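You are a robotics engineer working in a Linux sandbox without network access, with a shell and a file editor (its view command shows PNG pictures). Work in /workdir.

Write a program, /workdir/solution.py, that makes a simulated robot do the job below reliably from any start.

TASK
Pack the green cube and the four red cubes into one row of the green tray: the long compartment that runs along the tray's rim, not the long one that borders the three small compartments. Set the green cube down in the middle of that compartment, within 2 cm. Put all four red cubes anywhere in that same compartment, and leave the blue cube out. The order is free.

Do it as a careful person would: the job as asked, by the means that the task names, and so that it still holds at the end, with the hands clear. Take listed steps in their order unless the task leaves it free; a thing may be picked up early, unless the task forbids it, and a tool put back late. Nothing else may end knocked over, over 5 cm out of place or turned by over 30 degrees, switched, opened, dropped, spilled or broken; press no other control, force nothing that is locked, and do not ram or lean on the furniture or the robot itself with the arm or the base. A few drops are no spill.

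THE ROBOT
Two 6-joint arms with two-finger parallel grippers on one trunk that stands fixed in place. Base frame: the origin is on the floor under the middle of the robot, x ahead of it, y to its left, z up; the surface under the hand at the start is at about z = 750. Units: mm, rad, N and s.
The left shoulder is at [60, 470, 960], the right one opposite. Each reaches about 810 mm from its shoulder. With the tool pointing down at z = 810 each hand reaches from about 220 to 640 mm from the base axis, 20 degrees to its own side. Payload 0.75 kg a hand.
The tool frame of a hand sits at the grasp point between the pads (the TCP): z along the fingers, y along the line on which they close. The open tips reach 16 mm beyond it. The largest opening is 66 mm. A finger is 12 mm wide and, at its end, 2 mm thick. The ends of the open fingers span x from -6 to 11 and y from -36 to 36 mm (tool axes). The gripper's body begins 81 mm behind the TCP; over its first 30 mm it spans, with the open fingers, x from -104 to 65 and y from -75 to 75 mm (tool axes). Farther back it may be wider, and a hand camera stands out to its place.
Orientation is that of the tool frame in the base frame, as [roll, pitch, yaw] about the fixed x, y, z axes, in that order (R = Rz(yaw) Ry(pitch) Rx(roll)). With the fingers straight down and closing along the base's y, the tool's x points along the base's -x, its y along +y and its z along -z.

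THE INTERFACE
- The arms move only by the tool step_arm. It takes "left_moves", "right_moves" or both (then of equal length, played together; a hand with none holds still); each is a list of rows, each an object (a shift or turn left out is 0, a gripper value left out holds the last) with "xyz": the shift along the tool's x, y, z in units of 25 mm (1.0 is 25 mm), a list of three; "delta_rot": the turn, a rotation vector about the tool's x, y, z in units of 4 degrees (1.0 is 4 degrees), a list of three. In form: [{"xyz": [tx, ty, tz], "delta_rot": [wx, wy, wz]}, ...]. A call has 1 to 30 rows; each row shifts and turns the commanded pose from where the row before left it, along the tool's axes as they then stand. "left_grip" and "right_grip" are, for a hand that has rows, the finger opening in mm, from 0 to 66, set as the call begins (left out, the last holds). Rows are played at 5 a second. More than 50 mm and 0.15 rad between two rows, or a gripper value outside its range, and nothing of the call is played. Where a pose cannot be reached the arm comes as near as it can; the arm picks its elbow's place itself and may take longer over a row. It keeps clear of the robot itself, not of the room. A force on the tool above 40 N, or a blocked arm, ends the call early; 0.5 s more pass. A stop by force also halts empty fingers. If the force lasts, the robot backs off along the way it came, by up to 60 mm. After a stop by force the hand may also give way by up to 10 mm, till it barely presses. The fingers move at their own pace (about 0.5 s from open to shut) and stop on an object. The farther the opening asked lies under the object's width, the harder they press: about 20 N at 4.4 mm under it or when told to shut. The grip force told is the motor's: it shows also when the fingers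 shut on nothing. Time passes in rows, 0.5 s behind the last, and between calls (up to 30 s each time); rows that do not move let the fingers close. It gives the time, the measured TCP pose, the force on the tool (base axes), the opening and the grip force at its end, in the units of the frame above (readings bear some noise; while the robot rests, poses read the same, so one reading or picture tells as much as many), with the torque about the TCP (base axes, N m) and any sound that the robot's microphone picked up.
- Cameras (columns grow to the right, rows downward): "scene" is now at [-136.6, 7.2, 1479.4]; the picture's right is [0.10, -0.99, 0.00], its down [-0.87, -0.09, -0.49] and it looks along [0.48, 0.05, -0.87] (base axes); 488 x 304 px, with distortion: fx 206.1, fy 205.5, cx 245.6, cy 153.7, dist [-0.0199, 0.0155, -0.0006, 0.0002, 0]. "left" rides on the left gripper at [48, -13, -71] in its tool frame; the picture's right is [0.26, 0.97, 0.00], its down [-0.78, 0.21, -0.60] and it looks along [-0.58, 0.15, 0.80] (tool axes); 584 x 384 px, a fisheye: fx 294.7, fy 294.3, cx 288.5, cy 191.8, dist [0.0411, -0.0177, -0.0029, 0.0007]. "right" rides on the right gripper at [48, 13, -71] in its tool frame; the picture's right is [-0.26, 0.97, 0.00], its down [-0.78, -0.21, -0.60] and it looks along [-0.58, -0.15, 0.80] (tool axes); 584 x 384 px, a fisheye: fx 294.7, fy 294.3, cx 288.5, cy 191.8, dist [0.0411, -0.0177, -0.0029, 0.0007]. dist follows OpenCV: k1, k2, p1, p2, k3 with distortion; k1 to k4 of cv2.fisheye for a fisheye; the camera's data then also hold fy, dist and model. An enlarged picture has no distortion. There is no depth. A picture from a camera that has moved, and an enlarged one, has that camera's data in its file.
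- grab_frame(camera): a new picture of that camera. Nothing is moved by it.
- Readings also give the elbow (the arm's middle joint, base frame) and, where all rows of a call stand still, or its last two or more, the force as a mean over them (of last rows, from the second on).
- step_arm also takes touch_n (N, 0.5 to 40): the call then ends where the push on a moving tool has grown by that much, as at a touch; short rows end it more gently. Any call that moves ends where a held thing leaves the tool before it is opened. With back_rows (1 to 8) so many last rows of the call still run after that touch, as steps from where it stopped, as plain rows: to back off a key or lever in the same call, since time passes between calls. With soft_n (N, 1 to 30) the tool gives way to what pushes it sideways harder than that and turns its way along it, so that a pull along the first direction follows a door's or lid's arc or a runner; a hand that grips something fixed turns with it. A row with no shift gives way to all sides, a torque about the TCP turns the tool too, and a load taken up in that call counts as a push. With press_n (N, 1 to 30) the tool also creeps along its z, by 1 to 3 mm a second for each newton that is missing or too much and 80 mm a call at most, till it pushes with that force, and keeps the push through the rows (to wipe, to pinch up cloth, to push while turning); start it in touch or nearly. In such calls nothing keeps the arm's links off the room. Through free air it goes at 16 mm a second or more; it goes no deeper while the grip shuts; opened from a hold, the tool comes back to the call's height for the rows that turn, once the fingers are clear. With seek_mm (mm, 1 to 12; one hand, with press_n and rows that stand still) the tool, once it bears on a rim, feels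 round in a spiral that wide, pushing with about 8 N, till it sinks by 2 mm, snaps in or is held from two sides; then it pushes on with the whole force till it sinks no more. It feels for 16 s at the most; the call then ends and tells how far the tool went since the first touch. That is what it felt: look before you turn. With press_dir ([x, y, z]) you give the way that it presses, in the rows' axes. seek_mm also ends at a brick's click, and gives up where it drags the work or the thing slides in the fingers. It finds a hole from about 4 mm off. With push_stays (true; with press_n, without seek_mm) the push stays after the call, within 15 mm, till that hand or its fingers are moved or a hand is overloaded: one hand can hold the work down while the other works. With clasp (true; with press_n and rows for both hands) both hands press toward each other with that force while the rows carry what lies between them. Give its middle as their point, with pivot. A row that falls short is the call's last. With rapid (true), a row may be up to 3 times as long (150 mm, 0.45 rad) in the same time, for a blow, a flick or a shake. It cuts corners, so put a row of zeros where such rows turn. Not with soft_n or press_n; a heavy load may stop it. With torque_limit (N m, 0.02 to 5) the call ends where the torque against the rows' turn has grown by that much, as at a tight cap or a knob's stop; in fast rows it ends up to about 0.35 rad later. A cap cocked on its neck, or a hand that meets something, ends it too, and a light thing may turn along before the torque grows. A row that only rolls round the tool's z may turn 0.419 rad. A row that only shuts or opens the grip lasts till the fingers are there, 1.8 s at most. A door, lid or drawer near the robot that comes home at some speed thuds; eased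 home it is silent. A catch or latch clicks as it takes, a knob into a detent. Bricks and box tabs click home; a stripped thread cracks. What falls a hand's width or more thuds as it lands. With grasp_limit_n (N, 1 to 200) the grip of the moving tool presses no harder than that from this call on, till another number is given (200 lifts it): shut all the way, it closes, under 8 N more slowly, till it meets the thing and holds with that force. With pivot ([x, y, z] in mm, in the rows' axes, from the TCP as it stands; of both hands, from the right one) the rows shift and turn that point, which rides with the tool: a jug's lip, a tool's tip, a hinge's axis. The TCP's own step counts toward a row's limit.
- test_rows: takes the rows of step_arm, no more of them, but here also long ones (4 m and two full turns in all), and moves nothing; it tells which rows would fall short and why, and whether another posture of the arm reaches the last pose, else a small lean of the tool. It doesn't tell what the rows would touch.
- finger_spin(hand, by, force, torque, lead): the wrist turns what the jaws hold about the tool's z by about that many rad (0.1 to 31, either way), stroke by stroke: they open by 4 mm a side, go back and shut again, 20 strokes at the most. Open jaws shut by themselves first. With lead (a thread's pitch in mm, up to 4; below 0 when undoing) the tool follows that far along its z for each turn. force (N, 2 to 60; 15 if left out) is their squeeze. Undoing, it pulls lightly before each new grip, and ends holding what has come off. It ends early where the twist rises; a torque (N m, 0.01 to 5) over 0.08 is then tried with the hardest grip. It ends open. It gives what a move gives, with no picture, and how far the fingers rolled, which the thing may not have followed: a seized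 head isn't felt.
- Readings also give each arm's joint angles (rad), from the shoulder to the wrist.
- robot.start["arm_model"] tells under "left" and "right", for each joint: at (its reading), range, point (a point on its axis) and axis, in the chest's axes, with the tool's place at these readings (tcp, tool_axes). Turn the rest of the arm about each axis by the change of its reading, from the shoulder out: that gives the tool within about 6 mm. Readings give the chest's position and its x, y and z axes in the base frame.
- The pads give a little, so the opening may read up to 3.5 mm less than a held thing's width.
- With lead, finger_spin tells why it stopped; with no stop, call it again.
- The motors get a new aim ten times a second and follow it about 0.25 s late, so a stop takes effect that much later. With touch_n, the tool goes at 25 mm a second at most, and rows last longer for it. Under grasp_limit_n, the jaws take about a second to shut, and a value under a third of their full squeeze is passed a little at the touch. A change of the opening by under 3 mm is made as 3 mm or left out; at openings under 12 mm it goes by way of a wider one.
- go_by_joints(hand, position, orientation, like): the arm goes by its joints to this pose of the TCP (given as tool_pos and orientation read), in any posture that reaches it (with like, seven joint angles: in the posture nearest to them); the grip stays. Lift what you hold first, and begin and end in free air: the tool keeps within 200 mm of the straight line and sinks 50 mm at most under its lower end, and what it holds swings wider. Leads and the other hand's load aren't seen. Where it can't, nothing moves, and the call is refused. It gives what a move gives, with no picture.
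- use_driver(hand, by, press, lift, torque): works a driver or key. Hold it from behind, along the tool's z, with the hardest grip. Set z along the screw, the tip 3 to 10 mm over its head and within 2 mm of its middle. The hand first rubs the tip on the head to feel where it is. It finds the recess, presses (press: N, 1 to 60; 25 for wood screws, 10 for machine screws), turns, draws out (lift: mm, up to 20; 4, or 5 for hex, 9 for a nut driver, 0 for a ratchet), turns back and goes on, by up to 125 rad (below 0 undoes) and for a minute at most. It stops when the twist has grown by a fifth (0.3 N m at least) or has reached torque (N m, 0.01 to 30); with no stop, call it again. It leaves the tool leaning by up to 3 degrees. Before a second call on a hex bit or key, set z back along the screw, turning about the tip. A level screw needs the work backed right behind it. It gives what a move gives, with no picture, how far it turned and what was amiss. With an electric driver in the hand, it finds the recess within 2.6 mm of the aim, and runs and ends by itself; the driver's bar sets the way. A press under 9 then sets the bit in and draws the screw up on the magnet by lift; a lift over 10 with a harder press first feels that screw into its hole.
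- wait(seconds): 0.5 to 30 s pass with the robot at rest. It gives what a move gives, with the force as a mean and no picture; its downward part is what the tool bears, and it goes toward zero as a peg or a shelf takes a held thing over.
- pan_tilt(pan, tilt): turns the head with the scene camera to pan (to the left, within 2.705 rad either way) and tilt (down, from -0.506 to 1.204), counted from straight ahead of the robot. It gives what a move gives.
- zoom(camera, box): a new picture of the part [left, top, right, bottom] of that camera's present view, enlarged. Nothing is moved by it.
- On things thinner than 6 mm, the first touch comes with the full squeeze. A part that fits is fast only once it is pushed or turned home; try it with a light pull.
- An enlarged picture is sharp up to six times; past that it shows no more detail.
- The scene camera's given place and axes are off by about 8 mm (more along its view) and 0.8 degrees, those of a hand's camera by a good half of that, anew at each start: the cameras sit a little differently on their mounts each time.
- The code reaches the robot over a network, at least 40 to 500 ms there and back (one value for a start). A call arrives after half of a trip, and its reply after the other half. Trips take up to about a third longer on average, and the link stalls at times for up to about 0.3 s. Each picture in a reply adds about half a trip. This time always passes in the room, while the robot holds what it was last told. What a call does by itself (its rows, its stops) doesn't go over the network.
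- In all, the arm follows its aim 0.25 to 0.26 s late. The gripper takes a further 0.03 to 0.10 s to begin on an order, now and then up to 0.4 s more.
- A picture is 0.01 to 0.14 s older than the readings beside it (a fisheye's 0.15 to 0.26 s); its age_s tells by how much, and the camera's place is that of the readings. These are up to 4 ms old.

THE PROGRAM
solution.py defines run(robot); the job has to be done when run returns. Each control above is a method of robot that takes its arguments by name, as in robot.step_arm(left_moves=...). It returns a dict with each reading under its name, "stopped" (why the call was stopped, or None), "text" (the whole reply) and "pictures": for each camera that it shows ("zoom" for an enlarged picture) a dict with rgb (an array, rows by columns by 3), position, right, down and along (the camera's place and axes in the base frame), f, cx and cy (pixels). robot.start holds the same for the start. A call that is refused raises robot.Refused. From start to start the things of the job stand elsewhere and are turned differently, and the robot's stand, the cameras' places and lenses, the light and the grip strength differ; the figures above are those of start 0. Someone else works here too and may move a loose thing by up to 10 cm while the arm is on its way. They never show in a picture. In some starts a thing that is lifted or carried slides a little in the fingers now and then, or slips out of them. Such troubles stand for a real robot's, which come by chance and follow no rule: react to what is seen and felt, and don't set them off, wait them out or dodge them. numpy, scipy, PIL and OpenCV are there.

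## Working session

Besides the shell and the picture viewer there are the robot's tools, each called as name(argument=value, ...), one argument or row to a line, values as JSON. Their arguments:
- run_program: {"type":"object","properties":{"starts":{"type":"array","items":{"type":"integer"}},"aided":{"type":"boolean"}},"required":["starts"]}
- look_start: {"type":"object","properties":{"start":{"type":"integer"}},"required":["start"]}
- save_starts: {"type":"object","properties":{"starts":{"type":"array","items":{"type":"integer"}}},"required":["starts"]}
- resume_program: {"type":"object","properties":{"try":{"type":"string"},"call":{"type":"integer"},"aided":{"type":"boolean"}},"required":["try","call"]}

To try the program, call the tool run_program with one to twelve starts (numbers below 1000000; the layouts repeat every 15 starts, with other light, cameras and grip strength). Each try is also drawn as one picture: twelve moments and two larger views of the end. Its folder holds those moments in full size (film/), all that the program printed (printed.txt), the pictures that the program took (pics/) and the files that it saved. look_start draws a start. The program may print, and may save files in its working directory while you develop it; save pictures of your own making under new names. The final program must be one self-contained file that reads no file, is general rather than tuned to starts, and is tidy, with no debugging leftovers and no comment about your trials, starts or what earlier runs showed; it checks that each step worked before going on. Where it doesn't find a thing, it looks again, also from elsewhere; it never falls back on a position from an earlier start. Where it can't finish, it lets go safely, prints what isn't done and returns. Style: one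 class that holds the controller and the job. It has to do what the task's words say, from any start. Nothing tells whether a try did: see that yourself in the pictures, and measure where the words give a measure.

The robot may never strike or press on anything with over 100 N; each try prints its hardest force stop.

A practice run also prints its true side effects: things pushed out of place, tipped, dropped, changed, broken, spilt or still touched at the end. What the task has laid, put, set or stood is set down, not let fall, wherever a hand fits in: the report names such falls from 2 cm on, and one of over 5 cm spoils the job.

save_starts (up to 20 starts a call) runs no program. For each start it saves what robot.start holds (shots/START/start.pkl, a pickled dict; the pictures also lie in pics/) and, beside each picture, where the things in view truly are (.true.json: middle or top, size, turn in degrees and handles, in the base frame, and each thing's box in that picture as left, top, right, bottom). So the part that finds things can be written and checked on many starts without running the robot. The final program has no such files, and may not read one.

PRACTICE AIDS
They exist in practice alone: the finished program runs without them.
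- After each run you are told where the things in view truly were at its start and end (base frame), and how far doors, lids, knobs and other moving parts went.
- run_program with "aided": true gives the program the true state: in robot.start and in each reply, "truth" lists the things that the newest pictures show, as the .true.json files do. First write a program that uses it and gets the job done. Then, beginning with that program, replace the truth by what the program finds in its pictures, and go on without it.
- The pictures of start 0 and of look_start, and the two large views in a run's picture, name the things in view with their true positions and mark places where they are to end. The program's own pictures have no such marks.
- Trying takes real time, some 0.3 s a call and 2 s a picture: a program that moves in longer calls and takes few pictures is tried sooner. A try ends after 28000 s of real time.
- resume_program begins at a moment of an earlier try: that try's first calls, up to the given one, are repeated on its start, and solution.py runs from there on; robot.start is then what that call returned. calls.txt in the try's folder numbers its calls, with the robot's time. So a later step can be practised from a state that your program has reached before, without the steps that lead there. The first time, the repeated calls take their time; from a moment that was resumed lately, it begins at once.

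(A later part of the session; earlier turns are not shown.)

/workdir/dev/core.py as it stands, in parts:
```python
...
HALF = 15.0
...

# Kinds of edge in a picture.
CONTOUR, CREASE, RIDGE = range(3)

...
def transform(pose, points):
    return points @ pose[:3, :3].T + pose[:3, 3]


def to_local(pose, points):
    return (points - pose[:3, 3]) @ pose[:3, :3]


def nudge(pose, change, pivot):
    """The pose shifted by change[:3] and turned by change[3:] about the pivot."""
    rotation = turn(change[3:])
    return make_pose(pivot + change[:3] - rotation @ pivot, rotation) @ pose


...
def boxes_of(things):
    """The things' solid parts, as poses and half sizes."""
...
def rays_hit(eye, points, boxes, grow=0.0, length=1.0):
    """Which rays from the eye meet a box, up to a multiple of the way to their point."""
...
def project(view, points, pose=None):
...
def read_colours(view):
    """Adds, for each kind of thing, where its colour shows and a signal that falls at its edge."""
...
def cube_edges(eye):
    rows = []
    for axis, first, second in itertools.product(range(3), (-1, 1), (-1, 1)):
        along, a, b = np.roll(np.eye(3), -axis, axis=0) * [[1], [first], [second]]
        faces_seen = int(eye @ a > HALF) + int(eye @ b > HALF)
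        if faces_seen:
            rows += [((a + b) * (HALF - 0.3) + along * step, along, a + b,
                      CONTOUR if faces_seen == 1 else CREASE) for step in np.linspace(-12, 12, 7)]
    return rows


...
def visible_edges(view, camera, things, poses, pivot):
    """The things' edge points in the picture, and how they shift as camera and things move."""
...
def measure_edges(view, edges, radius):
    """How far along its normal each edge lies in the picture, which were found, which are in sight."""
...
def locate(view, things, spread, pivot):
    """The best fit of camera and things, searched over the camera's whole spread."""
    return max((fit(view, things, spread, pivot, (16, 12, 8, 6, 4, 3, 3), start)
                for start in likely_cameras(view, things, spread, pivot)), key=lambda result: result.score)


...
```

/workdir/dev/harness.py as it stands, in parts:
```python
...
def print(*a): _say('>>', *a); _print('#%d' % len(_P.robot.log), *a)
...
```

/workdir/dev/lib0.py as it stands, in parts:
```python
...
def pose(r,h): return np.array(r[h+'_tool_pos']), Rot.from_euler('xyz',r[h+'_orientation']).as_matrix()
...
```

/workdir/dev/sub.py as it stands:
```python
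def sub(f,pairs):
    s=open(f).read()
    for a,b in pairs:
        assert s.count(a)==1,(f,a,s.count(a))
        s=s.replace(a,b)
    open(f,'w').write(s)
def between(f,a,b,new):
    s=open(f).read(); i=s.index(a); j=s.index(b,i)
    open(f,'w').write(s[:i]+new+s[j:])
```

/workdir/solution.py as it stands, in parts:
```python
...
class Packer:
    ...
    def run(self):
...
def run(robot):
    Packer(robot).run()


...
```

run_program(
  starts=[0,3,4,7,10,12],
  aided=true,
)

```text
start 0: the program ran to its end; ended at 371 s after 320 calls; force stops 0; side effects: none; picture: runs/020_start0/film.png
truly, at the start (base frame, mm): cube middle [285.0, 30.0, 765.0], turned 57.0 degrees; tray's long outer compartment top [421.0, 353.0, 754.0], turned 15.0 degrees; cube middle [426.0, 89.0, 765.0], turned -96.0 degrees; cube middle [424.0, 51.0, 765.0], turned -90.0 degrees; cube middle [424.0, 12.0, 765.0], turned -88.0 degrees; cube middle [426.0, -27.0, 765.0], turned -87.0 degrees; compartment tray middle [440.0, 279.0, 767.0], turned 15.0 degrees; cube middle [570.0, 40.0, 765.0], turned -90.0 degrees; barrel plug middle [650.0, -118.0, 755.0], turned 108.0 degrees; ferrite bead middle [704.0, -95.0, 756.0], turned 110.0 degrees
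truly, at the end (base frame, mm): cube middle [421.0, 353.0, 769.0], turned -76.0 degrees; tray's long outer compartment top [421.0, 353.0, 754.0], turned 15.0 degrees; cube middle [520.0, 381.0, 769.0], turned -75.0 degrees; cube middle [369.0, 342.0, 769.0], turned -75.0 degrees; cube middle [470.0, 365.0, 769.0], turned -75.0 degrees; cube middle [321.0, 328.0, 769.0], turned 14.0 degrees; read key middle [508.0, 562.0, 776.0], slid to -0.0 (shut 0.0, open 2.0); colour reader middle [530.0, 580.0, 765.0], turned -90.0 degrees; compartment tray middle [440.0, 279.0, 767.0], turned 15.0 degrees; sorting board middle [460.0, 810.0, 758.0], turned -90.0 degrees
truly, parts that move: read key slides from 0 (shut) to 2 (open) mm: -0 at the start, -0 to -0 on the way, -0 at the end; turntable key slides from 0 (shut) to 2 (open) mm: -0 at the start, -0 to -0 on the way, -0 at the end; turntable plate turns from 0 (shut) to 360 (open) degrees: 0 at the start, 0 to 0 on the way, 0 at the end
#17 Setback: the green one is not where it was
#71 Setback: the green one is not where it was
#130 Setback: the red one is not where it was
#142 Setback: the red one is not where it was
#320 Done: the green cube is in the middle of the row, with the four red ones beside it.

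start 3: the program ran to its end; ended at 327 s after 254 calls; force stops 0; side effects: none; picture: runs/020_start3/film.png
truly, at the start (base frame, mm): cube middle [239.0, 62.0, 765.0], turned 110.0 degrees; tray's long outer compartment top [515.0, 413.0, 754.0], turned -12.0 degrees; cube middle [476.0, 107.0, 765.0], turned -96.0 degrees; cube middle [474.0, 68.0, 765.0], turned -90.0 degrees; cube middle [474.0, 29.0, 765.0], turned -88.0 degrees; cube middle [476.0, -10.0, 765.0], turned -87.0 degrees; compartment tray middle [498.0, 338.0, 767.0], turned -12.0 degrees; read key middle [558.0, 562.0, 776.0], slid to -0.0 (shut 0.0, open 2.0); cube middle [620.0, 57.0, 765.0], turned -90.0 degrees; colour reader middle [580.0, 580.0, 765.0], turned -90.0 degrees; barrel plug middle [700.0, -118.0, 755.0], turned 108.0 degrees
truly, at the end (base frame, mm): cube middle [512.0, 416.0, 769.0], turned -12.0 degrees; tray's long outer compartment top [515.0, 413.0, 754.0], turned -13.0 degrees; cube middle [413.0, 436.0, 769.0], turned -102.0 degrees; cube middle [565.0, 407.0, 769.0], turned 78.0 degrees; cube middle [462.0, 422.0, 769.0], turned -103.0 degrees; cube middle [616.0, 389.0, 769.0], turned 81.0 degrees; read key middle [558.0, 562.0, 776.0], slid to -0.0 (shut 0.0, open 2.0); compartment tray middle [498.0, 338.0, 767.0], turned -13.0 degrees; colour reader middle [580.0, 580.0, 765.0], turned -90.0 degrees; sorting board middle [510.0, 810.0, 758.0], turned -90.0 degrees
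truly, parts that move: read key slides from 0 (shut) to 2 (open) mm: -0 at the start, -0 to -0 on the way, -0 at the end; turntable key slides from 0 (shut) to 2 (open) mm: -0 at the start, -0 to -0 on the way, -0 at the end; turntable plate turns from 0 (shut) to 360 (open) degrees: 0 at the start, 0 to 0 on the way, 0 at the end
#80 Setback: the tray one is not where it was
#201 Setback: the red one is not where it was
#254 Done: the green cube is in the middle of the row, with the four red ones beside it.

start 4: the program ran to its end; ended at 431 s after 296 calls; force stops 0; side effects: none; picture: runs/020_start4/film.png
truly, at the start (base frame, mm): cube middle [295.0, 68.0, 765.0], turned 160.0 degrees; tray's long outer compartment top [592.0, 383.0, 754.0], turned -70.0 degrees; cube middle [526.0, 111.0, 765.0], turned -96.0 degrees; cube middle [524.0, 72.0, 765.0], turned -90.0 degrees; cube middle [524.0, 33.0, 765.0], turned -88.0 degrees; cube middle [526.0, -6.0, 765.0], turned -87.0 degrees; compartment tray middle [520.0, 357.0, 767.0], turned -70.0 degrees; cube middle [670.0, 61.0, 765.0], turned -90.0 degrees
truly, at the end (base frame, mm): cube middle [590.0, 384.0, 769.0], turned -70.0 degrees; tray's long outer compartment top [592.0, 383.0, 754.0], turned -70.0 degrees; cube middle [616.0, 337.0, 769.0], turned 20.0 degrees; cube middle [579.0, 437.0, 769.0], turned 19.0 degrees; cube middle [635.0, 288.0, 769.0], turned 20.0 degrees; cube middle [555.0, 483.0, 769.0], turned -160.0 degrees; compartment tray middle [520.0, 357.0, 767.0], turned -70.0 degrees; read key middle [608.0, 612.0, 776.0], slid to -0.0 (shut 0.0, open 2.0); colour reader middle [630.0, 630.0, 765.0], turned -90.0 degrees
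truly, parts that move: read key slides from 0 (shut) to 2 (open) mm: -0 at the start, -0 to -0 on the way, -0 at the end; turntable key slides from 0 (shut) to 2 (open) mm: -0 at the start, -0 to -0 on the way, -0 at the end; turntable plate turns from 0 (shut) to 360 (open) degrees: 0 at the start, 0 to 0 on the way, 0 at the end
#138 Setback: the red one is not where it was
#194 Setback: the red one is not where it was
#248 Setback: the red one is not where it was
#296 Done: the green cube is in the middle of the row, with the four red ones beside it.

start 7: the program ran to its end; ended at 437 s after 307 calls; force stops 0; side effects: none; picture: runs/020_start7/film.png
truly, at the start (base frame, mm): cube middle [294.0, -41.0, 765.0], turned 48.0 degrees; tray's long outer compartment top [410.0, 122.0, 754.0], turned 170.0 degrees; cube middle [479.0, 19.0, 765.0], turned -96.0 degrees; cube middle [477.0, -19.0, 765.0], turned -90.0 degrees; cube middle [477.0, -58.0, 765.0], turned -88.0 degrees; cube middle [480.0, -97.0, 765.0], turned -87.0 degrees; compartment tray middle [424.0, 198.0, 767.0], turned 170.0 degrees
truly, at the end (base frame, mm): cube middle [411.0, 124.0, 769.0], turned -10.0 degrees; tray's long outer compartment top [410.0, 122.0, 754.0], turned 170.0 degrees; cube middle [461.0, 108.0, 769.0], turned -101.0 degrees; cube middle [508.0, 96.0, 769.0], turned 169.0 degrees; cube middle [360.0, 130.0, 769.0], turned 170.0 degrees; cube middle [308.0, 143.0, 769.0], turned -101.0 degrees; read key middle [508.0, 562.0, 776.0], slid to -0.0 (shut 0.0, open 2.0); colour reader middle [530.0, 580.0, 765.0], turned -90.0 degrees; compartment tray middle [424.0, 198.0, 767.0], turned 170.0 degrees; sorting board middle [460.0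, 810.0, 758.0], turned -90.0 degrees
truly, parts that move: read key slides from 0 (shut) to 2 (open) mm: -0 at the start, -0 to -0 on the way, -0 at the end; turntable key slides from 0 (shut) to 2 (open) mm: -0 at the start, -0 to -0 on the way, -0 at the end
#231 Setback: the tray one is not where it was
#307 Done: the green cube is in the middle of the row, with the four red ones beside it.

start 10: the program ran to its end; ended at 522 s after 437 calls; force stops 0; side effects: none; picture: runs/020_start10/film.png
truly, at the start (base frame, mm): cube middle [295.0, -82.0, 765.0], turned -116.0 degrees; tray's long outer compartment top [456.0, 249.0, 754.0], turned 24.0 degrees; cube middle [515.0, -31.0, 765.0], turned -96.0 degrees; cube middle [513.0, -69.0, 765.0], turned -90.0 degrees; cube middle [513.0, -108.0, 765.0], turned -88.0 degrees; cube middle [516.0, -147.0, 765.0], turned -87.0 degrees; compartment tray middle [487.0, 179.0, 767.0], turned 24.0 degrees; cube middle [659.0, -80.0, 765.0], turned -90.0 degrees; barrel plug middle [700.0, -168.0, 755.0], turned 108.0 degrees
truly, at the end (base frame, mm): cube middle [454.0, 248.0, 769.0], turned -68.0 degrees; tray's long outer compartment top [456.0, 249.0, 754.0], turned 24.0 degrees; cube middle [409.0, 227.0, 769.0], turned -66.0 degrees; cube middle [549.0, 291.0, 769.0], turned -156.0 degrees; cube middle [503.0, 271.0, 769.0], turned 25.0 degrees; cube middle [361.0, 205.0, 769.0], turned -156.0 degrees; read key middle [558.0, 512.0, 776.0], slid to -0.0 (shut 0.0, open 2.0); colour reader middle [580.0, 530.0, 765.0], turned -90.0 degrees; sorting board middle [510.0, 760.0, 758.0], turned -90.0 degrees; compartment tray middle [487.0, 179.0, 767.0], turned 24.0 degrees
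truly, parts that move: read key slides from 0 (shut) to 2 (open) mm: -0 at the start, -0 to -0 on the way, -0 at the end; turntable key slides from 0 (shut) to 2 (open) mm: -0 at the start, -0 to -0 on the way, -0 at the end; turntable plate turns from 0 (shut) to 360 (open) degrees: 0 at the start, 0 to 0 on the way, 0 at the end
#32 Setback: the tray one is not where it was
#105 Setback: the red one is not where it was
#120 Setback: the red one is not where it was
#245 Setback: the tray one is not where it was
#437 Done: the green cube is in the middle of the row, with the four red ones beside it.

start 12: the program ran to its end; ended at 447 s after 374 calls; force stops 0; side effects: none; picture: runs/020_start12/film.png
truly, at the start (base frame, mm): cube middle [330.0, -3.0, 765.0], turned -61.0 degrees; tray's long outer compartment top [319.0, 279.0, 754.0], turned 93.0 degrees; cube middle [463.0, 19.0, 765.0], turned -96.0 degrees; cube middle [461.0, -19.0, 765.0], turned -90.0 degrees; cube middle [461.0, -58.0, 765.0], turned -88.0 degrees; cube middle [464.0, -97.0, 765.0], turned -87.0 degrees; compartment tray middle [396.0, 283.0, 767.0], turned 93.0 degrees; cube middle [607.0, -30.0, 765.0], turned -90.0 degrees
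truly, at the end (base frame, mm): cube middle [319.0, 278.0, 769.0], turned 3.0 degrees; tray's long outer compartment top [319.0, 279.0, 754.0], turned 93.0 degrees; cube middle [325.0, 176.0, 769.0], turned 3.0 degrees; cube middle [323.0, 228.0, 769.0], turned -86.0 degrees; cube middle [312.0, 384.0, 769.0], turned 3.0 degrees; cube middle [315.0, 328.0, 769.0], turned 3.0 degrees; read key middle [508.0, 562.0, 776.0], slid to -0.0 (shut 0.0, open 2.0); colour reader middle [530.0, 580.0, 765.0], turned -90.0 degrees; compartment tray middle [396.0, 283.0, 767.0], turned 93.0 degrees; sorting board middle [460.0, 810.0, 758.0], turned -90.0 degrees
truly, parts that move: read key slides from 0 (shut) to 2 (open) mm: -0 at the start, -0 to -0 on the way, -0 at the end
#96 Setback: the red one is not where it was
#151 Setback: the red one is not where it was
#244 Setback: the red one is not where it was
#374 Done: the green cube is in the middle of the row, with the four red ones beside it.
```

```bash
cd /workdir/dev && for s in 0 3 4 7 10 12; do echo == $s; grep -A14 'FAULT' ../runs/020_start$s/trace.txt | grep 'FAULT\|fit#.* tray \|Setback\|grip#.* 0 ->' | cut -c1-130; done
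```

```text
== 0
>> FAULT cube green [ 8.7 -3.5] 39
      fit#17 tray [-12.1  -8.8   9.1] [-5.3  1.9  2.7] t3/3 g14/42 r28/37 r42/42 r10/12 r32/42 b42/42
>> Setback: the green one is not where it was
      fit#30 tray [-4.  -5.2  8.7] [-4.4 -0.6  4.6] t0/0 g36/42 r12/12 r16/16 r23/23 r28/31 b42/42
      fit#32 tray [-1.5 -0.1 -2.9] [-0.3 -0.3 -0.2] t0/0 g8/10 r11/11 r13/13 r21/21 r32/32 b25/25
>> FAULT cube green [ -4.3 -26.5] 22
      fit#71 tray [-8.9 -5.2  2.4] [-1.4  0.5 -0.5] t67/67 g0/42 r42/42 r32/42 r40/42 r0/0 b42/42
>> Setback: the green one is not where it was
      fit#85 tray [-6.3 -9.9  1.8] [-0.9  0.1 -0.3] t175/175 g26/42 r7/7 r0/0 r41/41 r23/23 b13/13
      fit#88 tray [-0.8 -0.5 -0.3] [ 0.   0.1 -0. ] t88/88 g25/42 r0/0 r4/4 r23/24 r0/0 b0/0
>> FAULT tray [ 4.6 23. ] -1
      fit#102 tray [ 4.9 29.7 -0.8] [-0.1  0.2 -1.3] t89/89 r0/0 r0/0 r0/0 r23/28 b42/42
      fit#105 tray [-0.6  2.6  0.2] [ 0.1  0.2 -0.1] t84/87 r0/0 r7/13 r0/3 r33/42 b27/27
>> FAULT cube red [56.4 23.3] -6
      fit#130 tray [ -2.7 -11.4   0.9] [-0.8  0.5 -0.3] t82/82 g0/0 r0/0 r0/42 r0/0 r10/10 b42/42
>> Setback: the red one is not where it was
>> FAULT cube red [-18.1  19.3] 13
      fit#142 tray [ -5.4 -11.1  -0.6] [-0.6  0.8  0.1] t8/8 g0/0 r19/30 r0/42 r25/30 r0/0 b23/24
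>> Setback: the red one is not where it was
      fit#152 tray [ -1.3 -13.9  -4.3] [-0.1  0.1  0.8] t139/139 g37/42 r0/0 r20/20 r0/0 r39/42 b0/0
      fit#155 tray [2.3 0.6 4.4] [-0.   0.6 -0.2] t109/109 g33/33 r20/22 r34/34 r28/31 r24/24 b38/42
      fit#162 tray [-3.2 -1.8  1.2] [ 0.4 -0.4  0. ] t0/0 g0/0 r15/15 r33/33 r24/24 r0/0 b42/42
== 3
>> FAULT tray [63.3 12.1] 3
      fit#80 tray [2.9 8.4 6. ] [ 1.3 -1.   1.1] t19/32 g0/26 r0/0 r0/0 r0/0 b0/0
>> Setback: the tray one is not where it was
      fit#92 tray [-1.1  1.7  3.4] [-0.9 -0.4  0.5] t89/91 g40/42 r0/7 r10/10 r9/9 b21/21
>> FAULT cube red [-74.7  11.9] -31
      fit#201 tray [ 0.5 -2.5 -2.1] [-0.1  0.8 -0.2] t51/51 g0/0 r0/42 r0/0 r0/0 r0/0 b0/0
>> Setback: the red one is not where it was
      fit#215 tray [ 1.1 -1.   1. ] [ 0.7  1.  -0. ] t0/0 g0/0 r42/42 r0/0 r0/0 r0/0 b37/42
      fit#217 tray [ 0.9  0.8 -1. ] [-0.6  0.3 -0.2] t0/0 g0/0 r42/42 r0/0 r0/0 r0/0 b25/25
== 4
>> FAULT cube green [-14.9   0.1] -30
      fit#16 tray [-8.7  5.6  3.2] [  0.1   0.4 -11. ] t0/0 g42/42 r0/0 r0/0 r0/0 r0/0 b0/0
      fit#19 tray [ 1.4  2.5 -0. ] [-0.2  0.9  0.4] t0/0 g42/42 r0/0 r0/0 r0/0 r0/0 b0/0
    grip#24 0 -> 28.8 32.8 [283.3  71.6 773.5]
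>> FAULT cube red [17.4 27.4] -22
      fit#138 tray [2.2 0.1 0.2] [ 0.1 -0.4  0.4] t39/39 g0/0 r0/32 r21/28 r2/2 r0/0 b42/42
>> Setback: the red one is not where it was
      fit#152 tray [3.7 0.4 0.8] [ 0.2 -0.  -0.1] t0/0 g0/0 r22/22 r25/25 r0/0 r0/0 b42/42
      fit#154 tray [-0.1  0.4 -0.9] [0.4 0.3 0.6] t0/0 g0/0 r22/25 r24/29 r0/0 r0/0 b29/38
>> FAULT cube red [-19.1  17.4] 2
      fit#194 tray [-4.8 -0.5  3.9] [ 0.2  0.2 -0.1] t0/0 g0/0 r3/42 r0/0 r0/0 r0/0 b39/42
>> Setback: the red one is not where it was
>> FAULT cube red [-14.3   2.7] 6
      fit#208 tray [-13.3   5.1   2.4] [ 1.7  0.4 -2.4] t54/55 g16/20 r42/42 r19/19 r19/21 r9/9 b40/42
      fit#210 tray [ 0.8 -2.3 -2.4] [ 0.1 -0.1  0.2] t26/28 g0/0 r42/42 r8/8 r0/0 r0/0 b28/30
    grip#216 0 -> 29.1 33.5 [516.9  -3.2 777.8]
>> FAULT cube red [-14.1   3.4] 37
      fit#248 tray [-5.4  1.  -0.4] [-0.1 -0.7 -0.7] t42/42 g1/1 r7/42 r0/0 r0/0 r0/0 b42/42
>> Setback: the red one is not where it was
      fit#262 tray [ 4.7 -1.3  1.1] [ 0.  -0.2 -0.2] t0/0 g0/0 r42/42 r0/0 r0/0 r0/0 b0/0
      fit#264 tray [ 0.  -0.4 -1.2] [ 0.2 -0.2 -0.1] t0/0 g0/0 r42/42 r0/0 r0/0 r0/0 b0/0
== 7
>> FAULT tray [11.4  9.9] -4
      fit#72 tray [4.3 5.6 0.6] [ 0.8 -1.  -2.5] t47/48 g25/26 r0/0 r0/0 r0/1 b42/42
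      fit#75 tray [ 2.1  2.9 -0.2] [-0.6  0.4 -0.6] t42/42 g29/32 r0/0 r2/2 r19/19 b26/26
>> FAULT tray [-0.1 28.9] -6
      fit#231 tray [-12.3   5.   -2.9] [-1.1  0.   0.5] t10/65 g3/42 r1/4 r4/42 r0/39 b10/10
>> Setback: the tray one is not where it was
      fit#243 tray [-1.1 -2.7 -0.2] [0.3 0.9 0.3] t83/83 g37/42 r0/0 r19/42 r18/30 b0/0
== 10
>> FAULT tray [41.4 18.3] -1
      fit#32 tray [-4.5  1.7  0.9] [-0.6 -0.9  0.1] t30/83 r0/0 r0/0 r0/0 r0/0 b42/42
>> Setback: the tray one is not where it was
      fit#43 tray [-3.8  2.1 -0.9] [-0.8 -0.4  0.5] t75/77 r13/13 r0/0 r0/0 r0/0 b42/42
>> FAULT cube red [-47.1 -42.8] -34
      fit#105 tray [-1.   0.2  0.8] [ 0.1  0.7 -0.6] t7/7 g0/0 r6/6 r10/12 r27/27 r0/42 b0/0
>> Setback: the red one is not where it was
>> FAULT cube red [-49.8 -33.6] 8
      fit#120 tray [ 0. -0.  0.] [-0. -0.  0.] t0/0 g0/0 r0/0 r0/0 r0/0 r0/42 b0/0
>> Setback: the red one is not where it was
      fit#133 tray [-3.1 -3.   2.5] [-0.9  0.5 -0.5] t141/151 g41/42 r0/0 r0/0 r0/0 r17/17 b42/42
      fit#140 tray [-2.6 -0.4  4.6] [-0.6 -0.5 -0.3] t81/81 g5/6 r28/32 r21/31 r37/42 r42/42 b35/42
>> FAULT tray [-8.3  3.6] -0
      fit#161 tray [-5.3  5.1 -0.9] [-0.3  0.1  0.5] t103/104 g40/42 r26/26 r16/16 r29/29 b11/11
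      fit#164 tray [0.  1.1 0.6] [0.1 0.1 0.1] t93/95 g40/42 r17/17 r13/13 r15/15 b6/6
>> FAULT tray [-47.   27.4] -5
      fit#245 tray [-5.6  1.2 -6.8] [-1.5  0.6  1.6] t13/99 g1/34 r26/29 r28/28 r0/42 b13/13
>> Setback: the tray one is not where it was
      fit#257 tray [ 0.8 -5.7  0.8] [-0.2 -0.1 -0.2] t67/69 g30/31 r0/0 r0/0 r33/42 b0/0
== 12
>> FAULT cube red [89.2  6.8] -6
      fit#96 tray [-12.3  -9.7   4.3] [ 0.5  2.  -2.3] t0/0 g0/0 r0/0 r0/0 r0/42 r0/0 b30/38
>> Setback: the red one is not where it was
      fit#108 tray [ -5.4 -14.4   1. ] [ 1.4  0.8 -1.1] t103/103 g32/36 r23/23 r16/18 r26/31 r5/8 b0/0
      fit#110 tray [-1.4 -1.  -0.5] [0.  0.1 0. ] t97/97 g23/26 r23/23 r16/18 r25/32 r8/8 b7/12
>> FAULT cube red [ 35.9 -88.3] -9
      fit#151 tray [ 0.4 -0.7  1.4] [ 0.  -0.2 -0.1] t80/84 g42/42 r31/32 r33/33 r0/42 r22/22 b0/0
>> Setback: the red one is not where it was
>> FAULT cube red [-1.7 10.3] -26
      fit#166 tray [-0.6  2.1 -2.9] [-0.2 -0.6 -0.8] t27/28 g0/0 r0/0 r3/3 r35/42 r0/0 b0/0
      fit#168 tray [-1.3  0.7  1.4] [-0.2  0.2 -0.1] t41/41 g0/0 r14/14 r34/37 r42/42 r3/3 b0/0
    grip#174 0 -> 28.9 32.8 [256.6   0.  773.7]
>> FAULT cube red [15.  -2.3] -11
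      fit#244 tray [ 1.3 -1.7  0.5] [0.  0.1 0.4] t62/68 g0/0 r42/42 r16/42 r0/0 r0/0 b41/42
>> Setback: the red one is not where it was
>> FAULT cube red [ -1.9 -21.7] -6
      fit#257 tray [  1.6 -11.5  -0.4] [-0.9  0.6  3.4] t0/0 g0/0 r42/42 r25/42 r0/0 r0/0 b12/12
      fit#259 tray [-2.2 -3.2  1. ] [ 0.8 -0.3  0.3] t0/0 g0/0 r42/42 r42/42 r0/0 r0/0 b0/0
    grip#266 0 -> 28.9 33.0 [334.7  27.  772.8]
```

```bash
cd /workdir/dev && cat > t_share.py <<'E'
import sys,re,glob,numpy as np
out=[]
for d in sorted(sum([glob.glob('/workdir/runs/'+a) for a in sys.argv[1:]],[])):
    try: lines=open(d+'/trace.txt').read().split('\n')
    except: continue
    mode=None
    for l in lines:
        s=l.strip()
        if s.startswith('PICK'): mode=s.split()[1]
        elif s.startswith('PUT'): mode='put'
        elif s.startswith('SURVEY'): mode=None
        elif s.startswith('fit#') and ' tray ' in s and mode:
            T=[(k,int(a),int(b)) for k,a,b in re.findall(r'([trgb])(\d+)/(\d+)',s)]
            tot=sum(t[1] for t in T)/max(sum(t[2] for t in T),1)
            out.append((mode,tot,T,d.split('/')[-1]+':'+s.split()[0][4:]))
g=sorted([(o[2][1][1]/max(o[2][1][2],1),o[2][1],o[3]) for o in out if o[0]=='green'])
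print('green as target',len(g)); [print('  ',x) for x in g[:12]]
print('fewest seen',sorted((x[1][2],x[2]) for x in g)[:6])
t=sorted([(o[2][0][1]/max(o[2][0][2],1),o[2][0],o[3]) for o in out if o[0]=='put' and o[2][0][2]>0])
print('tray in put',len(t)); [print('  ',x) for x in t[:6]]
print('overall'); [print('  ',o[0],'%.2f'%o[1],o[2],o[3]) for o in sorted(out,key=lambda o:o[1])[:6]]
E
python3 t_share.py '007_*' '008_*' '009_*'
```

```text
green as target 80
   (0.5714285714285714, ('g', 24, 42), '008_start17:341')
   (0.5714285714285714, ('g', 24, 42), '008_start17:344')
   (0.5714285714285714, ('g', 24, 42), '009_start12137:342')
   (0.6190476190476191, ('g', 26, 42), '008_start17:305')
   (0.6190476190476191, ('g', 26, 42), '009_start12137:339')
   (0.6428571428571429, ('g', 27, 42), '008_start17:302')
   (0.6666666666666666, ('g', 28, 42), '009_start3029:56')
   (0.6944444444444444, ('g', 25, 36), '007_start8:18')
   (0.7142857142857143, ('g', 30, 42), '008_start15:17')
   (0.7142857142857143, ('g', 30, 42), '009_start3029:54')
   (0.7380952380952381, ('g', 31, 42), '007_start1:57')
   (0.7380952380952381, ('g', 31, 42), '007_start8:20')
fewest seen [(31, '009_start7078:17'), (36, '007_start8:18'), (36, '008_start21:61'), (38, '009_start6066:63'), (39, '009_start1003:19'), (40, '007_start6:118')]
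tray in put 506
   (0.6388888888888888, ('t', 23, 36), '008_start24:358')
   (0.6666666666666666, ('t', 60, 90), '007_start3:166')
   (0.6764705882352942, ('t', 46, 68), '008_start17:151')
   (0.6842105263157895, ('t', 26, 38), '008_start24:32')
   (0.7272727272727273, ('t', 24, 33), '008_start24:116')
   (0.7368421052631579, ('t', 28, 38), '008_start24:194')
overall
   put 0.60 [('t', 26, 32), ('g', 0, 0), ('r', 8, 21), ('r', 0, 0), ('r', 11, 22), ('b', 0, 0)] 009_start12137:150
   green 0.62 [('t', 6, 6), ('g', 24, 42), ('r', 0, 0), ('r', 0, 0), ('r', 0, 0), ('r', 0, 0), ('b', 0, 0)] 009_start12137:342
   green 0.67 [('t', 6, 6), ('g', 26, 42), ('r', 0, 0), ('r', 0, 0), ('r', 0, 0), ('r', 0, 0), ('b', 0, 0)] 009_start12137:339
   put 0.68 [('t', 46, 68), ('g', 0, 0), ('r', 23, 42), ('r', 0, 0), ('r', 23, 26), ('b', 0, 0)] 008_start17:151
   put 0.68 [('t', 26, 38), ('g', 0, 0), ('r', 0, 0), ('r', 0, 0), ('r', 0, 0), ('b', 0, 0)] 008_start24:32
   green 0.69 [('t', 16, 19), ('g', 26, 42), ('r', 0, 0), ('r', 0, 0), ('r', 0, 0), ('r', 0, 0), ('b', 0, 0)] 008_start17:305
```

```bash
cd /workdir/dev && mkdir -p /tmp/looks && cat > t_replay.py <<'E'
import sys,glob,pickle,os,copy,io,contextlib,numpy as np
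class Refused(Exception): pass
class Fake:
    Refused=Refused
    def __init__(s,start,log): s.start,s.log_,s.i=start,log,0
    def __getattr__(s,name):
        def call(**kw):
            n,k,r=s.log_[s.i]; s.i+=1
            if n!=name: raise KeyboardInterrupt('diverged at %d'%s.i)
            if isinstance(r,str): raise Refused(r)
            return r
        return call
for d in sorted(sum([glob.glob('/workdir/runs/'+a) for a in sys.argv[1:]],[])):
    name=d.split('/')[-1]
    if os.path.exists('/tmp/looks/%s.pkl'%name): continue
    G={'__name__':'x'}; exec(open(d+'/solution.py').read(),G)
    f=Fake(*pickle.load(open(d+'/log.pkl','rb'))); dumps=[]; loc=G['_locate']
    def hook(view,things,spread,pivot):
        r=loc(view,things,spread,pivot)
        if things[0].kind=='tray':
            dumps.append(dict(call=f.i,view={k:copy.deepcopy(getattr(view,k)) for k in ('rgb','pose','focal','centre','model','dist')},masked=view.masked>0,things=[copy.deepcopy(vars(t)) for t in things],spread=spread.copy(),pivot=pivot.copy(),camera=r.camera,share=r.share,seen=r.seen,poses=r.poses))
        return r
    G['_locate']=hook
    tap=G['_Tap'](f); P=G['_P']=G['Packer'](tap)
    try: P.run()
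    except KeyboardInterrupt as e: print(name,e)
    pickle.dump(dumps,open('/tmp/looks/%s.pkl'%name,'wb')); print(name,len(dumps),flush=True)
E
(OMP_NUM_THREADS=1 timeout 560 python3 t_replay.py '008_start17' '008_start24' '008_start15' '008_start2[0-3]' '008_start2[56]' '008_start1[689]' > /tmp/r1.txt 2>&1 &
OMP_NUM_THREADS=1 timeout 560 python3 t_replay.py '009_*' > /tmp/r2.txt 2>&1; wait); cat /tmp/r1.txt /tmp/r2.txt | grep -v Done
```

```text
008_start15 24
008_start16 36
008_start17 36
008_start18 20
#196 Setback: the left arm was stopped: stopped in row 1 (left hand): the force on the tool passed its limit at 40 N (the readings are from after the stop); the commanded pose is now the measured one
008_start19 20
008_start20 32
008_start21 20
008_start22 24
008_start23 36
008_start24 40
008_start25 36
008_start26 24
009_start1003 32
009_start10114 20
009_start11125 36
009_start12137 36
009_start2017 24
009_start3029 20
009_start4041 20
009_start5053 32
009_start6066 20
009_start7078 36
009_start8091 20
009_start9102 32
```

```bash
cd /workdir/dev && cat > t_show.py <<'E'
from core import *
import pickle,sys
def load(d):
    v=read_colours(Record(**d['view'])); v.masked=np.maximum(v.masked,d['masked']).astype(np.float32) if False else d['masked'].astype(np.float32)
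    return v,[Record(**t) for t in d['things']]
def draw(d,k=2,crop=None):
    v,things=load(d); r=locate(v,things,d['spread'],d['pivot']); cam=nudge(v.pose,r.camera,d['pivot'])
    im=cv2.resize(v.rgb,None,fx=k,fy=k,interpolation=cv2.INTER_CUBIC)
    e=visible_edges(v,cam,things,r.poses,cam[:3,3]); o,f,s=measure_edges(v,e,3)
    for q,kk,oo,ff,ss in zip(e.pixels,e.kinds,o,f,s):
        if np.abs(q).max()<3000 and kk!=CREASE: cv2.circle(im,tuple(np.round((q+.5)*k).astype(int)),2,(90,90,255) if not ss else (255,255,0) if ff and abs(oo)<1.6 else (255,0,255) if not ff else (255,128,0),-1)
    return im[:int(280*k)]
if __name__=='__main__':
    ims=[]
    for a in sys.argv[1:]:
        n,c=a.split(':'); d=[d for d in pickle.load(open('/tmp/looks/%s.pkl'%n,'rb')) if d['call']==int(c)][0]
        ims.append(draw(d,1.5))
    if len(ims)%2: ims.append(ims[0]*0)
    cv2.imwrite('/tmp/p.png',np.vstack([np.hstack(ims[i:i+2]) for i in range(0,len(ims),2)])[...,::-1])
E
python3 t_show.py 009_start12137:342 008_start17:305 009_start12137:150 008_start17:151 008_start24:358 009_start3029:56
```

```text
(no output)
```

View /tmp/p.png

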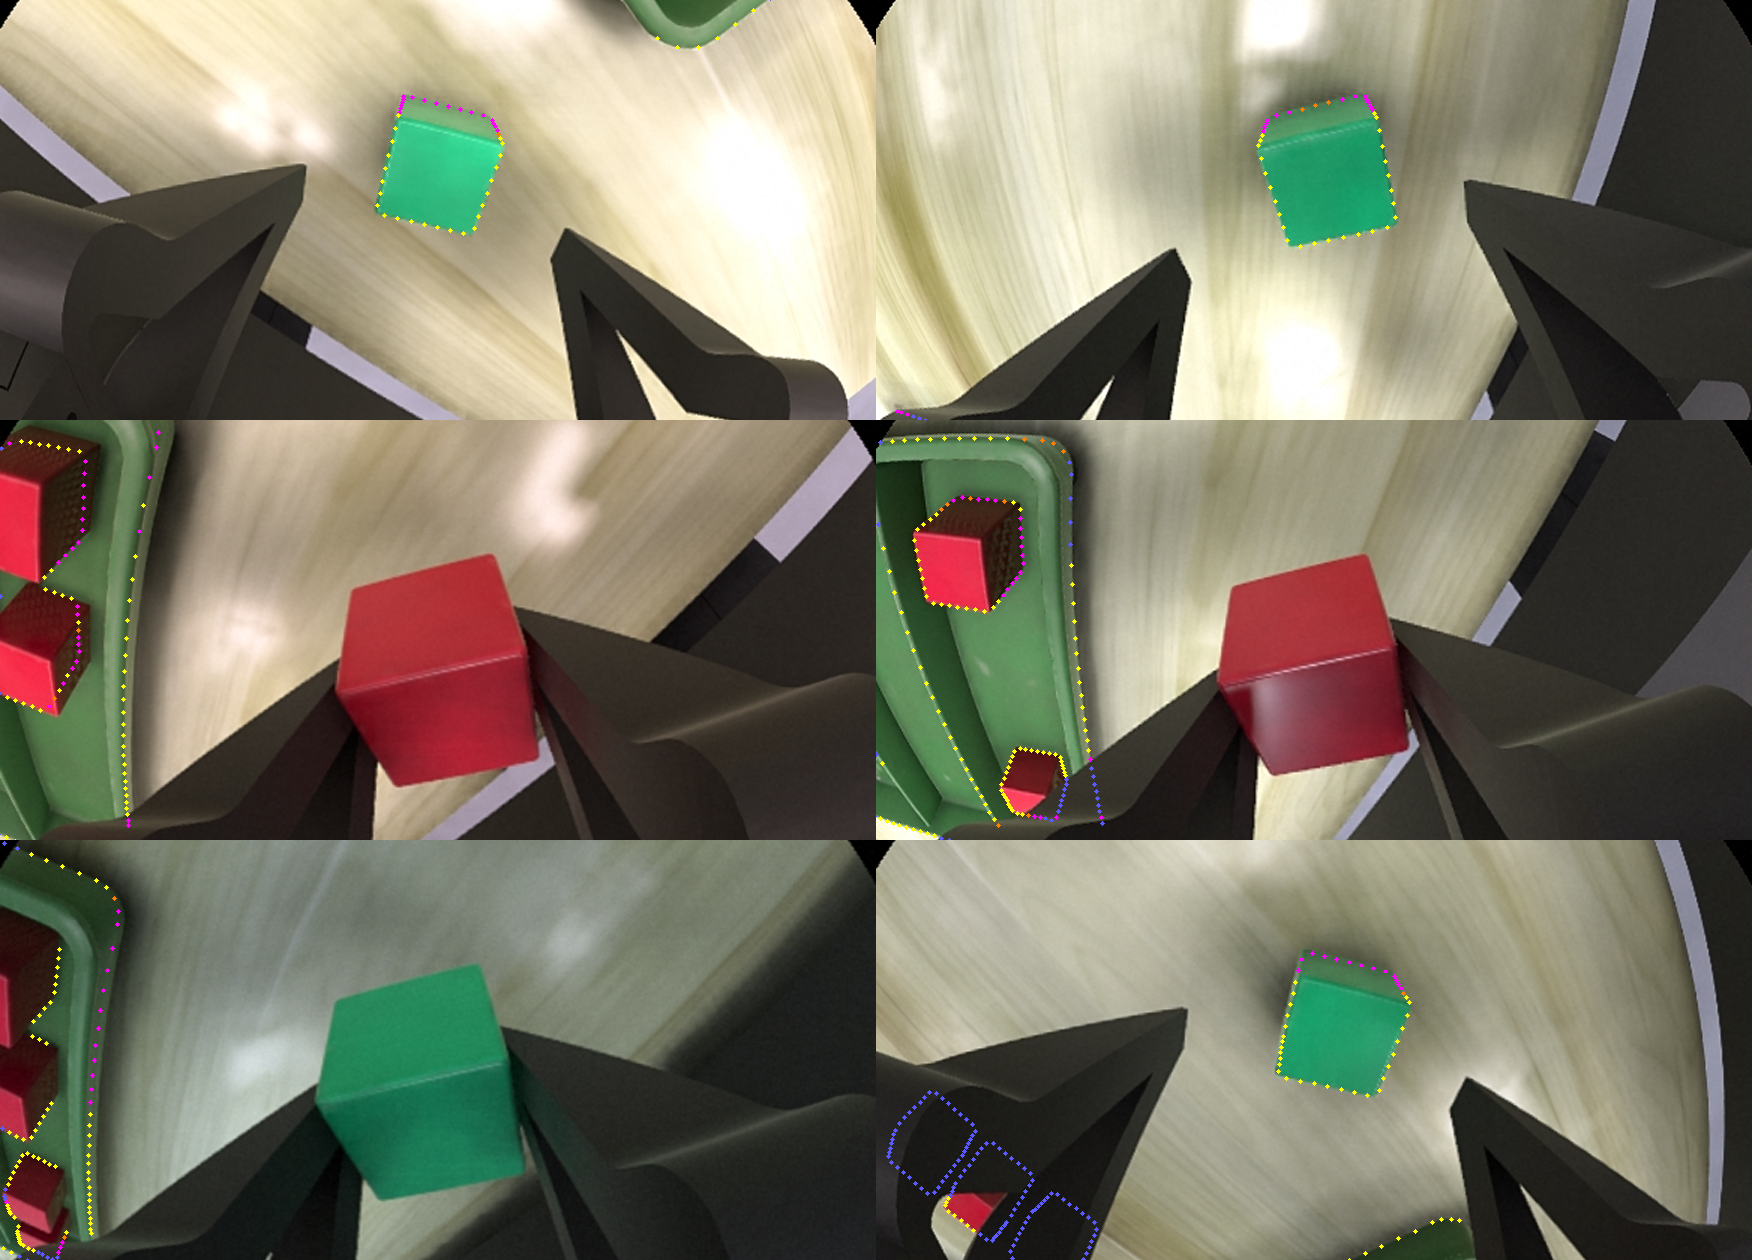

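```bash
cd /workdir/dev && cat > t_graze.py <<'E'
from t_show import *
import glob,collections
S=collections.defaultdict(list)
for f in sorted(glob.glob('/tmp/looks/*.pkl')):
    for d in pickle.load(open(f,'rb')):
        v,things=load(d); cam=nudge(v.pose,d['camera'],d['pivot']); eye=cam[:3,3]
        for t,p,sh in zip(things,d['poses'],d['share']):
            if t.kind not in('red','green') or np.linalg.norm(p[:3,3]-eye)>230: continue
            le=to_local(p,eye); rows=[r for r in cube_edges(le) if r[3]==CONTOUR]
            if not rows: continue
            others=[Record(kind=o.kind,pose=q) for o,q in zip(things,d['poses']) if o is not t]
            pts,al,ow,_=map(np.array,zip(*rows)); W=transform(p,pts)
            keep=~rays_hit(eye,W,boxes_of(others),.7,.985)&~rays_hit(eye,W,boxes_of([o for o in others if o.kind==t.kind]),1.5,np.inf)
            if not keep.any(): continue
            px=project(v,W,cam); tn=project(v,W+.1*al@p[:3,:3].T,cam)-px; n=tn[:,::-1]*(1,-1); n/=np.linalg.norm(n,axis=1,keepdims=True)
            n[((project(v,W+.1*ow@p[:3,:3].T,cam)-px)*n).sum(1)<0]*=-1
            o,fo,s=measure_edges(v,Record(pixels=px,normals=n,kinds=np.zeros(len(px),int),colours=np.array([t.kind]*len(px))),3)
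            g=((le*ow-HALF)*(ow!=0)+-1e3*(ow==0)).max(1)/np.linalg.norm(le)
            for gg,m in zip(g[keep&s],(fo&(np.abs(o)<1.6))[keep&s]): S[t.kind,'tray' if p[2,3]>767 else 'table',min(int(gg*10),7)].append(m)
for k in sorted(S): print(k,len(S[k]),'%.2f'%np.mean(S[k]))
E
python3 t_graze.py; grep -n "CONTOUR\|CREASE\|RIDGE" core.py job.py
```

```text
('green', 'table', 0) 190 0.88
('green', 'table', 1) 147 0.37
('green', 'table', 2) 196 0.51
('green', 'table', 3) 490 0.98
('green', 'table', 4) 67 0.99
('green', 'table', 5) 267 1.00
('green', 'table', 6) 304 1.00
('green', 'table', 7) 906 1.00
('green', 'tray', 0) 3 1.00
('green', 'tray', 1) 735 0.85
('green', 'tray', 2) 674 0.94
('green', 'tray', 3) 722 0.99
('green', 'tray', 4) 634 0.98
('green', 'tray', 5) 1010 0.99
('green', 'tray', 6) 850 1.00
('green', 'tray', 7) 636 1.00
('red', 'table', 0) 1634 0.85
('red', 'table', 1) 533 0.87
('red', 'table', 2) 637 0.98
('red', 'table', 3) 1610 0.99
('red', 'table', 4) 1941 1.00
('red', 'table', 5) 1731 1.00
('red', 'table', 6) 1943 1.00
('red', 'table', 7) 3905 1.00
('red', 'tray', 0) 100 0.50
('red', 'tray', 1) 1781 0.29
('red', 'tray', 2) 1039 0.38
('red', 'tray', 3) 952 0.64
('red', 'tray', 4) 1306 0.78
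('red', 'tray', 5) 1459 0.99
('red', 'tray', 6) 1487 0.99
('red', 'tray', 7) 1368 0.99
core.py:75:CONTOUR, CREASE, RIDGE = range(3)
core.py:289:                      CONTOUR if faces_seen == 1 else CREASE) for step in np.linspace(-12, 12, 7)]
core.py:315:    rows = [(foot, along, outward - (0, 0, 1), CONTOUR) if seen else (rim, along, outward + (0, 0, 1), CONTOUR)
core.py:319:    return rows + [(point, along, (0, 0, 1), RIDGE) for point, along in ridges
core.py:332:            rows += [(np.add(start, np.multiply(along, step)), along, outward, CONTOUR) for step in steps]
core.py:346:        kinds[rays_hit(eye, points, boxes_of(twins), 1.5, np.inf)] = CREASE
core.py:373:        rows = (edges.colours == colour) & (edges.kinds == CONTOUR)
core.py:380:        ridges, creases = edges.kinds == RIDGE, edges.kinds == CREASE
core.py:408:        trust = found * np.where(edges.kinds == CREASE, 0.4, 1.0) / (0.8 + 0.15 * radius) ** 2
core.py:417:    distinct = in_sight & (edges.kinds != CREASE)
core.py:421:                  share=hits / np.maximum(seen, 1), ridges=int((matched & (edges.kinds == RIDGE)).sum()),
core.py:429:    rows = np.flatnonzero((edges.kinds == CONTOUR) & (np.abs(edges.pixels - size / 2) < size / 2 + 50).all(1))
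```

```bash
cd /workdir/dev && python3 - <<'E'
from sub import *
sub('core.py',[
("# Kinds of edge in a picture.\nCONTOUR, CREASE, RIDGE = range(3)",
 "# Kinds of edge in a picture. A faint one is the contour of a face so aslant that it may mirror the ground.\nCONTOUR, FAINT, CREASE, RIDGE = range(4)"),
("""        faces_seen = int(eye @ a > HALF) + int(eye @ b > HALF)
        if faces_seen:
            rows += [((a + b) * (HALF - 0.3) + along * step, along, a + b,
                      CONTOUR if faces_seen == 1 else CREASE) for step in np.linspace(-12, 12, 7)]
""","""        lesser, greater = sorted((eye @ face - HALF) / np.linalg.norm(eye) for face in (a, b))
        if greater > 0:
            kind = CREASE if lesser > 0 else CONTOUR if greater > 0.3 else FAINT
            rows += [((a + b) * (HALF - 0.3) + along * step, along, a + b, kind) for step in np.linspace(-12, 12, 7)]
"""),
("rows = (edges.colours == colour) & (edges.kinds == CONTOUR)","rows = (edges.colours == colour) & (edges.kinds <= FAINT)"),
("distinct = in_sight & (edges.kinds != CREASE)","distinct = in_sight & (edges.kinds != CREASE) & (matched | (edges.kinds != FAINT))"),
("rows = np.flatnonzero((edges.kinds == CONTOUR) &","rows = np.flatnonzero((edges.kinds <= FAINT) &"),
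])
E
cat > t_refit.py <<'E'
from t_show import *
import glob,multiprocessing as mp
def one(f):
    out=[]
    for d in pickle.load(open(f,'rb')):
        v,things=load(d); r=locate(v,things,d['spread'],d['pivot'])
        near=int(np.argmin([np.linalg.norm(t.pose[:2,3]-d['pivot'][:2]) if t.kind!='tray' else 1e9 for t in things]))
        holding=len(things)<7
        if holding: near=0 if np.linalg.norm(to_local(things[0].pose,d['pivot'])[:2]/(170,140),np.inf)<1 else None
        out.append((f.split('/')[-1][:-4]+':%d'%d['call'],np.linalg.norm(r.camera[:3]-d['camera'][:3]),r.share@r.seen/max(r.seen.sum(),1),d['share']@d['seen']/max(d['seen'].sum(),1),
                    None if near is None else (r.share[near],r.seen[near],things[near].kind,d['share'][near]),' '.join('%s%d/%d'%(t.kind[0],round(a*b),b) for t,a,b in zip(things,r.share,r.seen))))
    return out
cv2.setNumThreads(1)
R=sum(mp.Pool(2).map(one,sorted(glob.glob('/tmp/looks/*.pkl'))),[])
print(len(R),'changed'); [print('  ',r[0],'%.1f'%r[1],'%.2f %.2f'%r[2:4],r[5],r[4] is None) for r in sorted(R,key=lambda r:-r[1])[:6]]
print('overall'); [print('  ',r[0],'%.2f %.2f'%r[2:4],r[5],r[4] is None) for r in sorted(R,key=lambda r:r[2])[:8]]
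T=[r for r in R if r[4]]
print('target'); [print('  ',r[0],'%.2f %d %s was %.2f'%r[4]) for r in sorted(T,key=lambda r:r[4][0])[:8]]
print('seen'); [print('  ',r[0],'%.2f %d %s was %.2f'%r[4]) for r in sorted(T,key=lambda r:r[4][1])[:8]]
E
time OMP_NUM_THREADS=1 python3 t_refit.py
```

```text
676 changed
   008_start21:98 1.0 1.00 0.95 t101/101 g25/25 r10/10 r0/0 r26/26 r5/5 b42/42 False
   008_start26:143 0.6 1.00 0.90 t0/0 g0/0 r28/28 r28/28 r0/0 r0/0 b41/41 False
   009_start6066:102 0.6 1.00 0.97 t113/114 g25/25 r8/8 r0/0 r28/28 r10/10 b42/42 False
   008_start19:103 0.4 1.00 0.86 t0/0 g0/0 r15/15 r21/21 r26/26 r0/0 b42/42 False
   008_start21:16 0.4 1.00 0.95 t133/133 g0/0 r0/0 r26/26 r0/0 r8/8 b37/37 False
   009_start11125:221 0.4 1.00 0.96 t113/113 g19/19 r25/25 r19/19 r20/21 r0/0 b42/42 False
overall
   009_start12137:150 0.60 0.60 t26/32 g0/0 r8/21 r0/0 r11/22 b0/0 True
   008_start17:151 0.68 0.68 t46/68 g0/0 r23/42 r0/0 r23/26 b0/0 True
   008_start24:32 0.68 0.68 t26/38 g0/0 r0/0 r0/0 r0/0 b0/0 True
   009_start8091:32 0.74 0.74 t55/74 g0/0 r0/0 r0/0 r0/0 b0/0 False
   009_start11125:155 0.75 0.75 t30/40 g0/0 r0/0 r0/0 r0/0 b0/0 True
   008_start17:73 0.77 0.77 t33/34 g0/0 r0/0 r10/22 r0/0 b0/0 True
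   009_start6066:32 0.77 0.77 t57/74 g0/0 r0/0 r0/0 r0/0 b0/0 False
   009_start12137:230 0.77 0.77 t57/62 g0/0 r21/42 r33/42 r18/21 b0/0 True
target
   009_start8091:32 0.74 74 tray was 0.74
   009_start6066:32 0.77 74 tray was 0.77
   009_start4041:31 0.80 83 tray was 0.80
   008_start21:32 0.83 72 tray was 0.83
   009_start10114:115 0.86 44 tray was 0.86
   009_start2017:110 0.87 78 tray was 0.87
   008_start25:271 0.89 92 tray was 0.89
   009_start2017:112 0.89 57 tray was 0.89
seen
   009_start1003:57 1.00 4 red was 1.00
   008_start21:98 1.00 5 red was 1.00
   008_start21:136 1.00 5 red was 1.00
   008_start22:94 1.00 5 red was 1.00
   009_start8091:136 1.00 6 red was 1.00
   009_start12137:16 1.00 7 red was 0.88
   008_start21:16 1.00 8 red was 1.00
   009_start4041:137 1.00 8 red was 1.00
real	0m30.514s
user	0m56.820s
sys	0m0.384s
```

```bash
cd /workdir/dev && python3 - <<'E'
from sub import *
sub('t_refit.py',[("""    out=[]
""","""    out=[]; import re; tg={}; cur=None
    for l in open('/workdir/runs/%s/trace.txt'%f.split('/')[-1][:-4]):
        s=l.strip()
        if s.startswith('PICK'): cur=np.array(re.search(r'@\\[([^\\]]*)\\]',s).group(1).split(),float)
        if s.startswith('fit#'): tg[int(s.split()[0][4:])]=cur
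"""),("t.pose[:2,3]-d['pivot'][:2]","t.pose[:2,3]-tg[d['call']]"),("holding=len(things)<7","holding=len(things)<7")])
E
OMP_NUM_THREADS=1 python3 t_refit.py | sed -n '/target/,$p'; python3 t_show.py 009_start8091:32 009_start4041:31
```

```text
target
   009_start8091:32 0.74 74 tray was 0.74
   009_start6066:32 0.77 74 tray was 0.77
   009_start4041:31 0.80 83 tray was 0.80
   008_start21:32 0.83 72 tray was 0.83
   009_start10114:115 0.86 44 tray was 0.86
   009_start2017:110 0.87 78 tray was 0.87
   008_start25:271 0.89 92 tray was 0.89
   009_start2017:112 0.89 57 tray was 0.89
seen
   008_start22:94 1.00 12 red was 1.00
   008_start22:96 1.00 13 red was 1.00
   008_start18:209 1.00 15 tray was 1.00
   009_start2017:93 1.00 16 red was 1.00
   008_start18:168 0.90 20 tray was 0.90
   009_start11125:221 0.95 21 red was 0.71
   008_start18:165 0.95 22 tray was 0.95
   008_start22:60 1.00 22 red was 0.79
```

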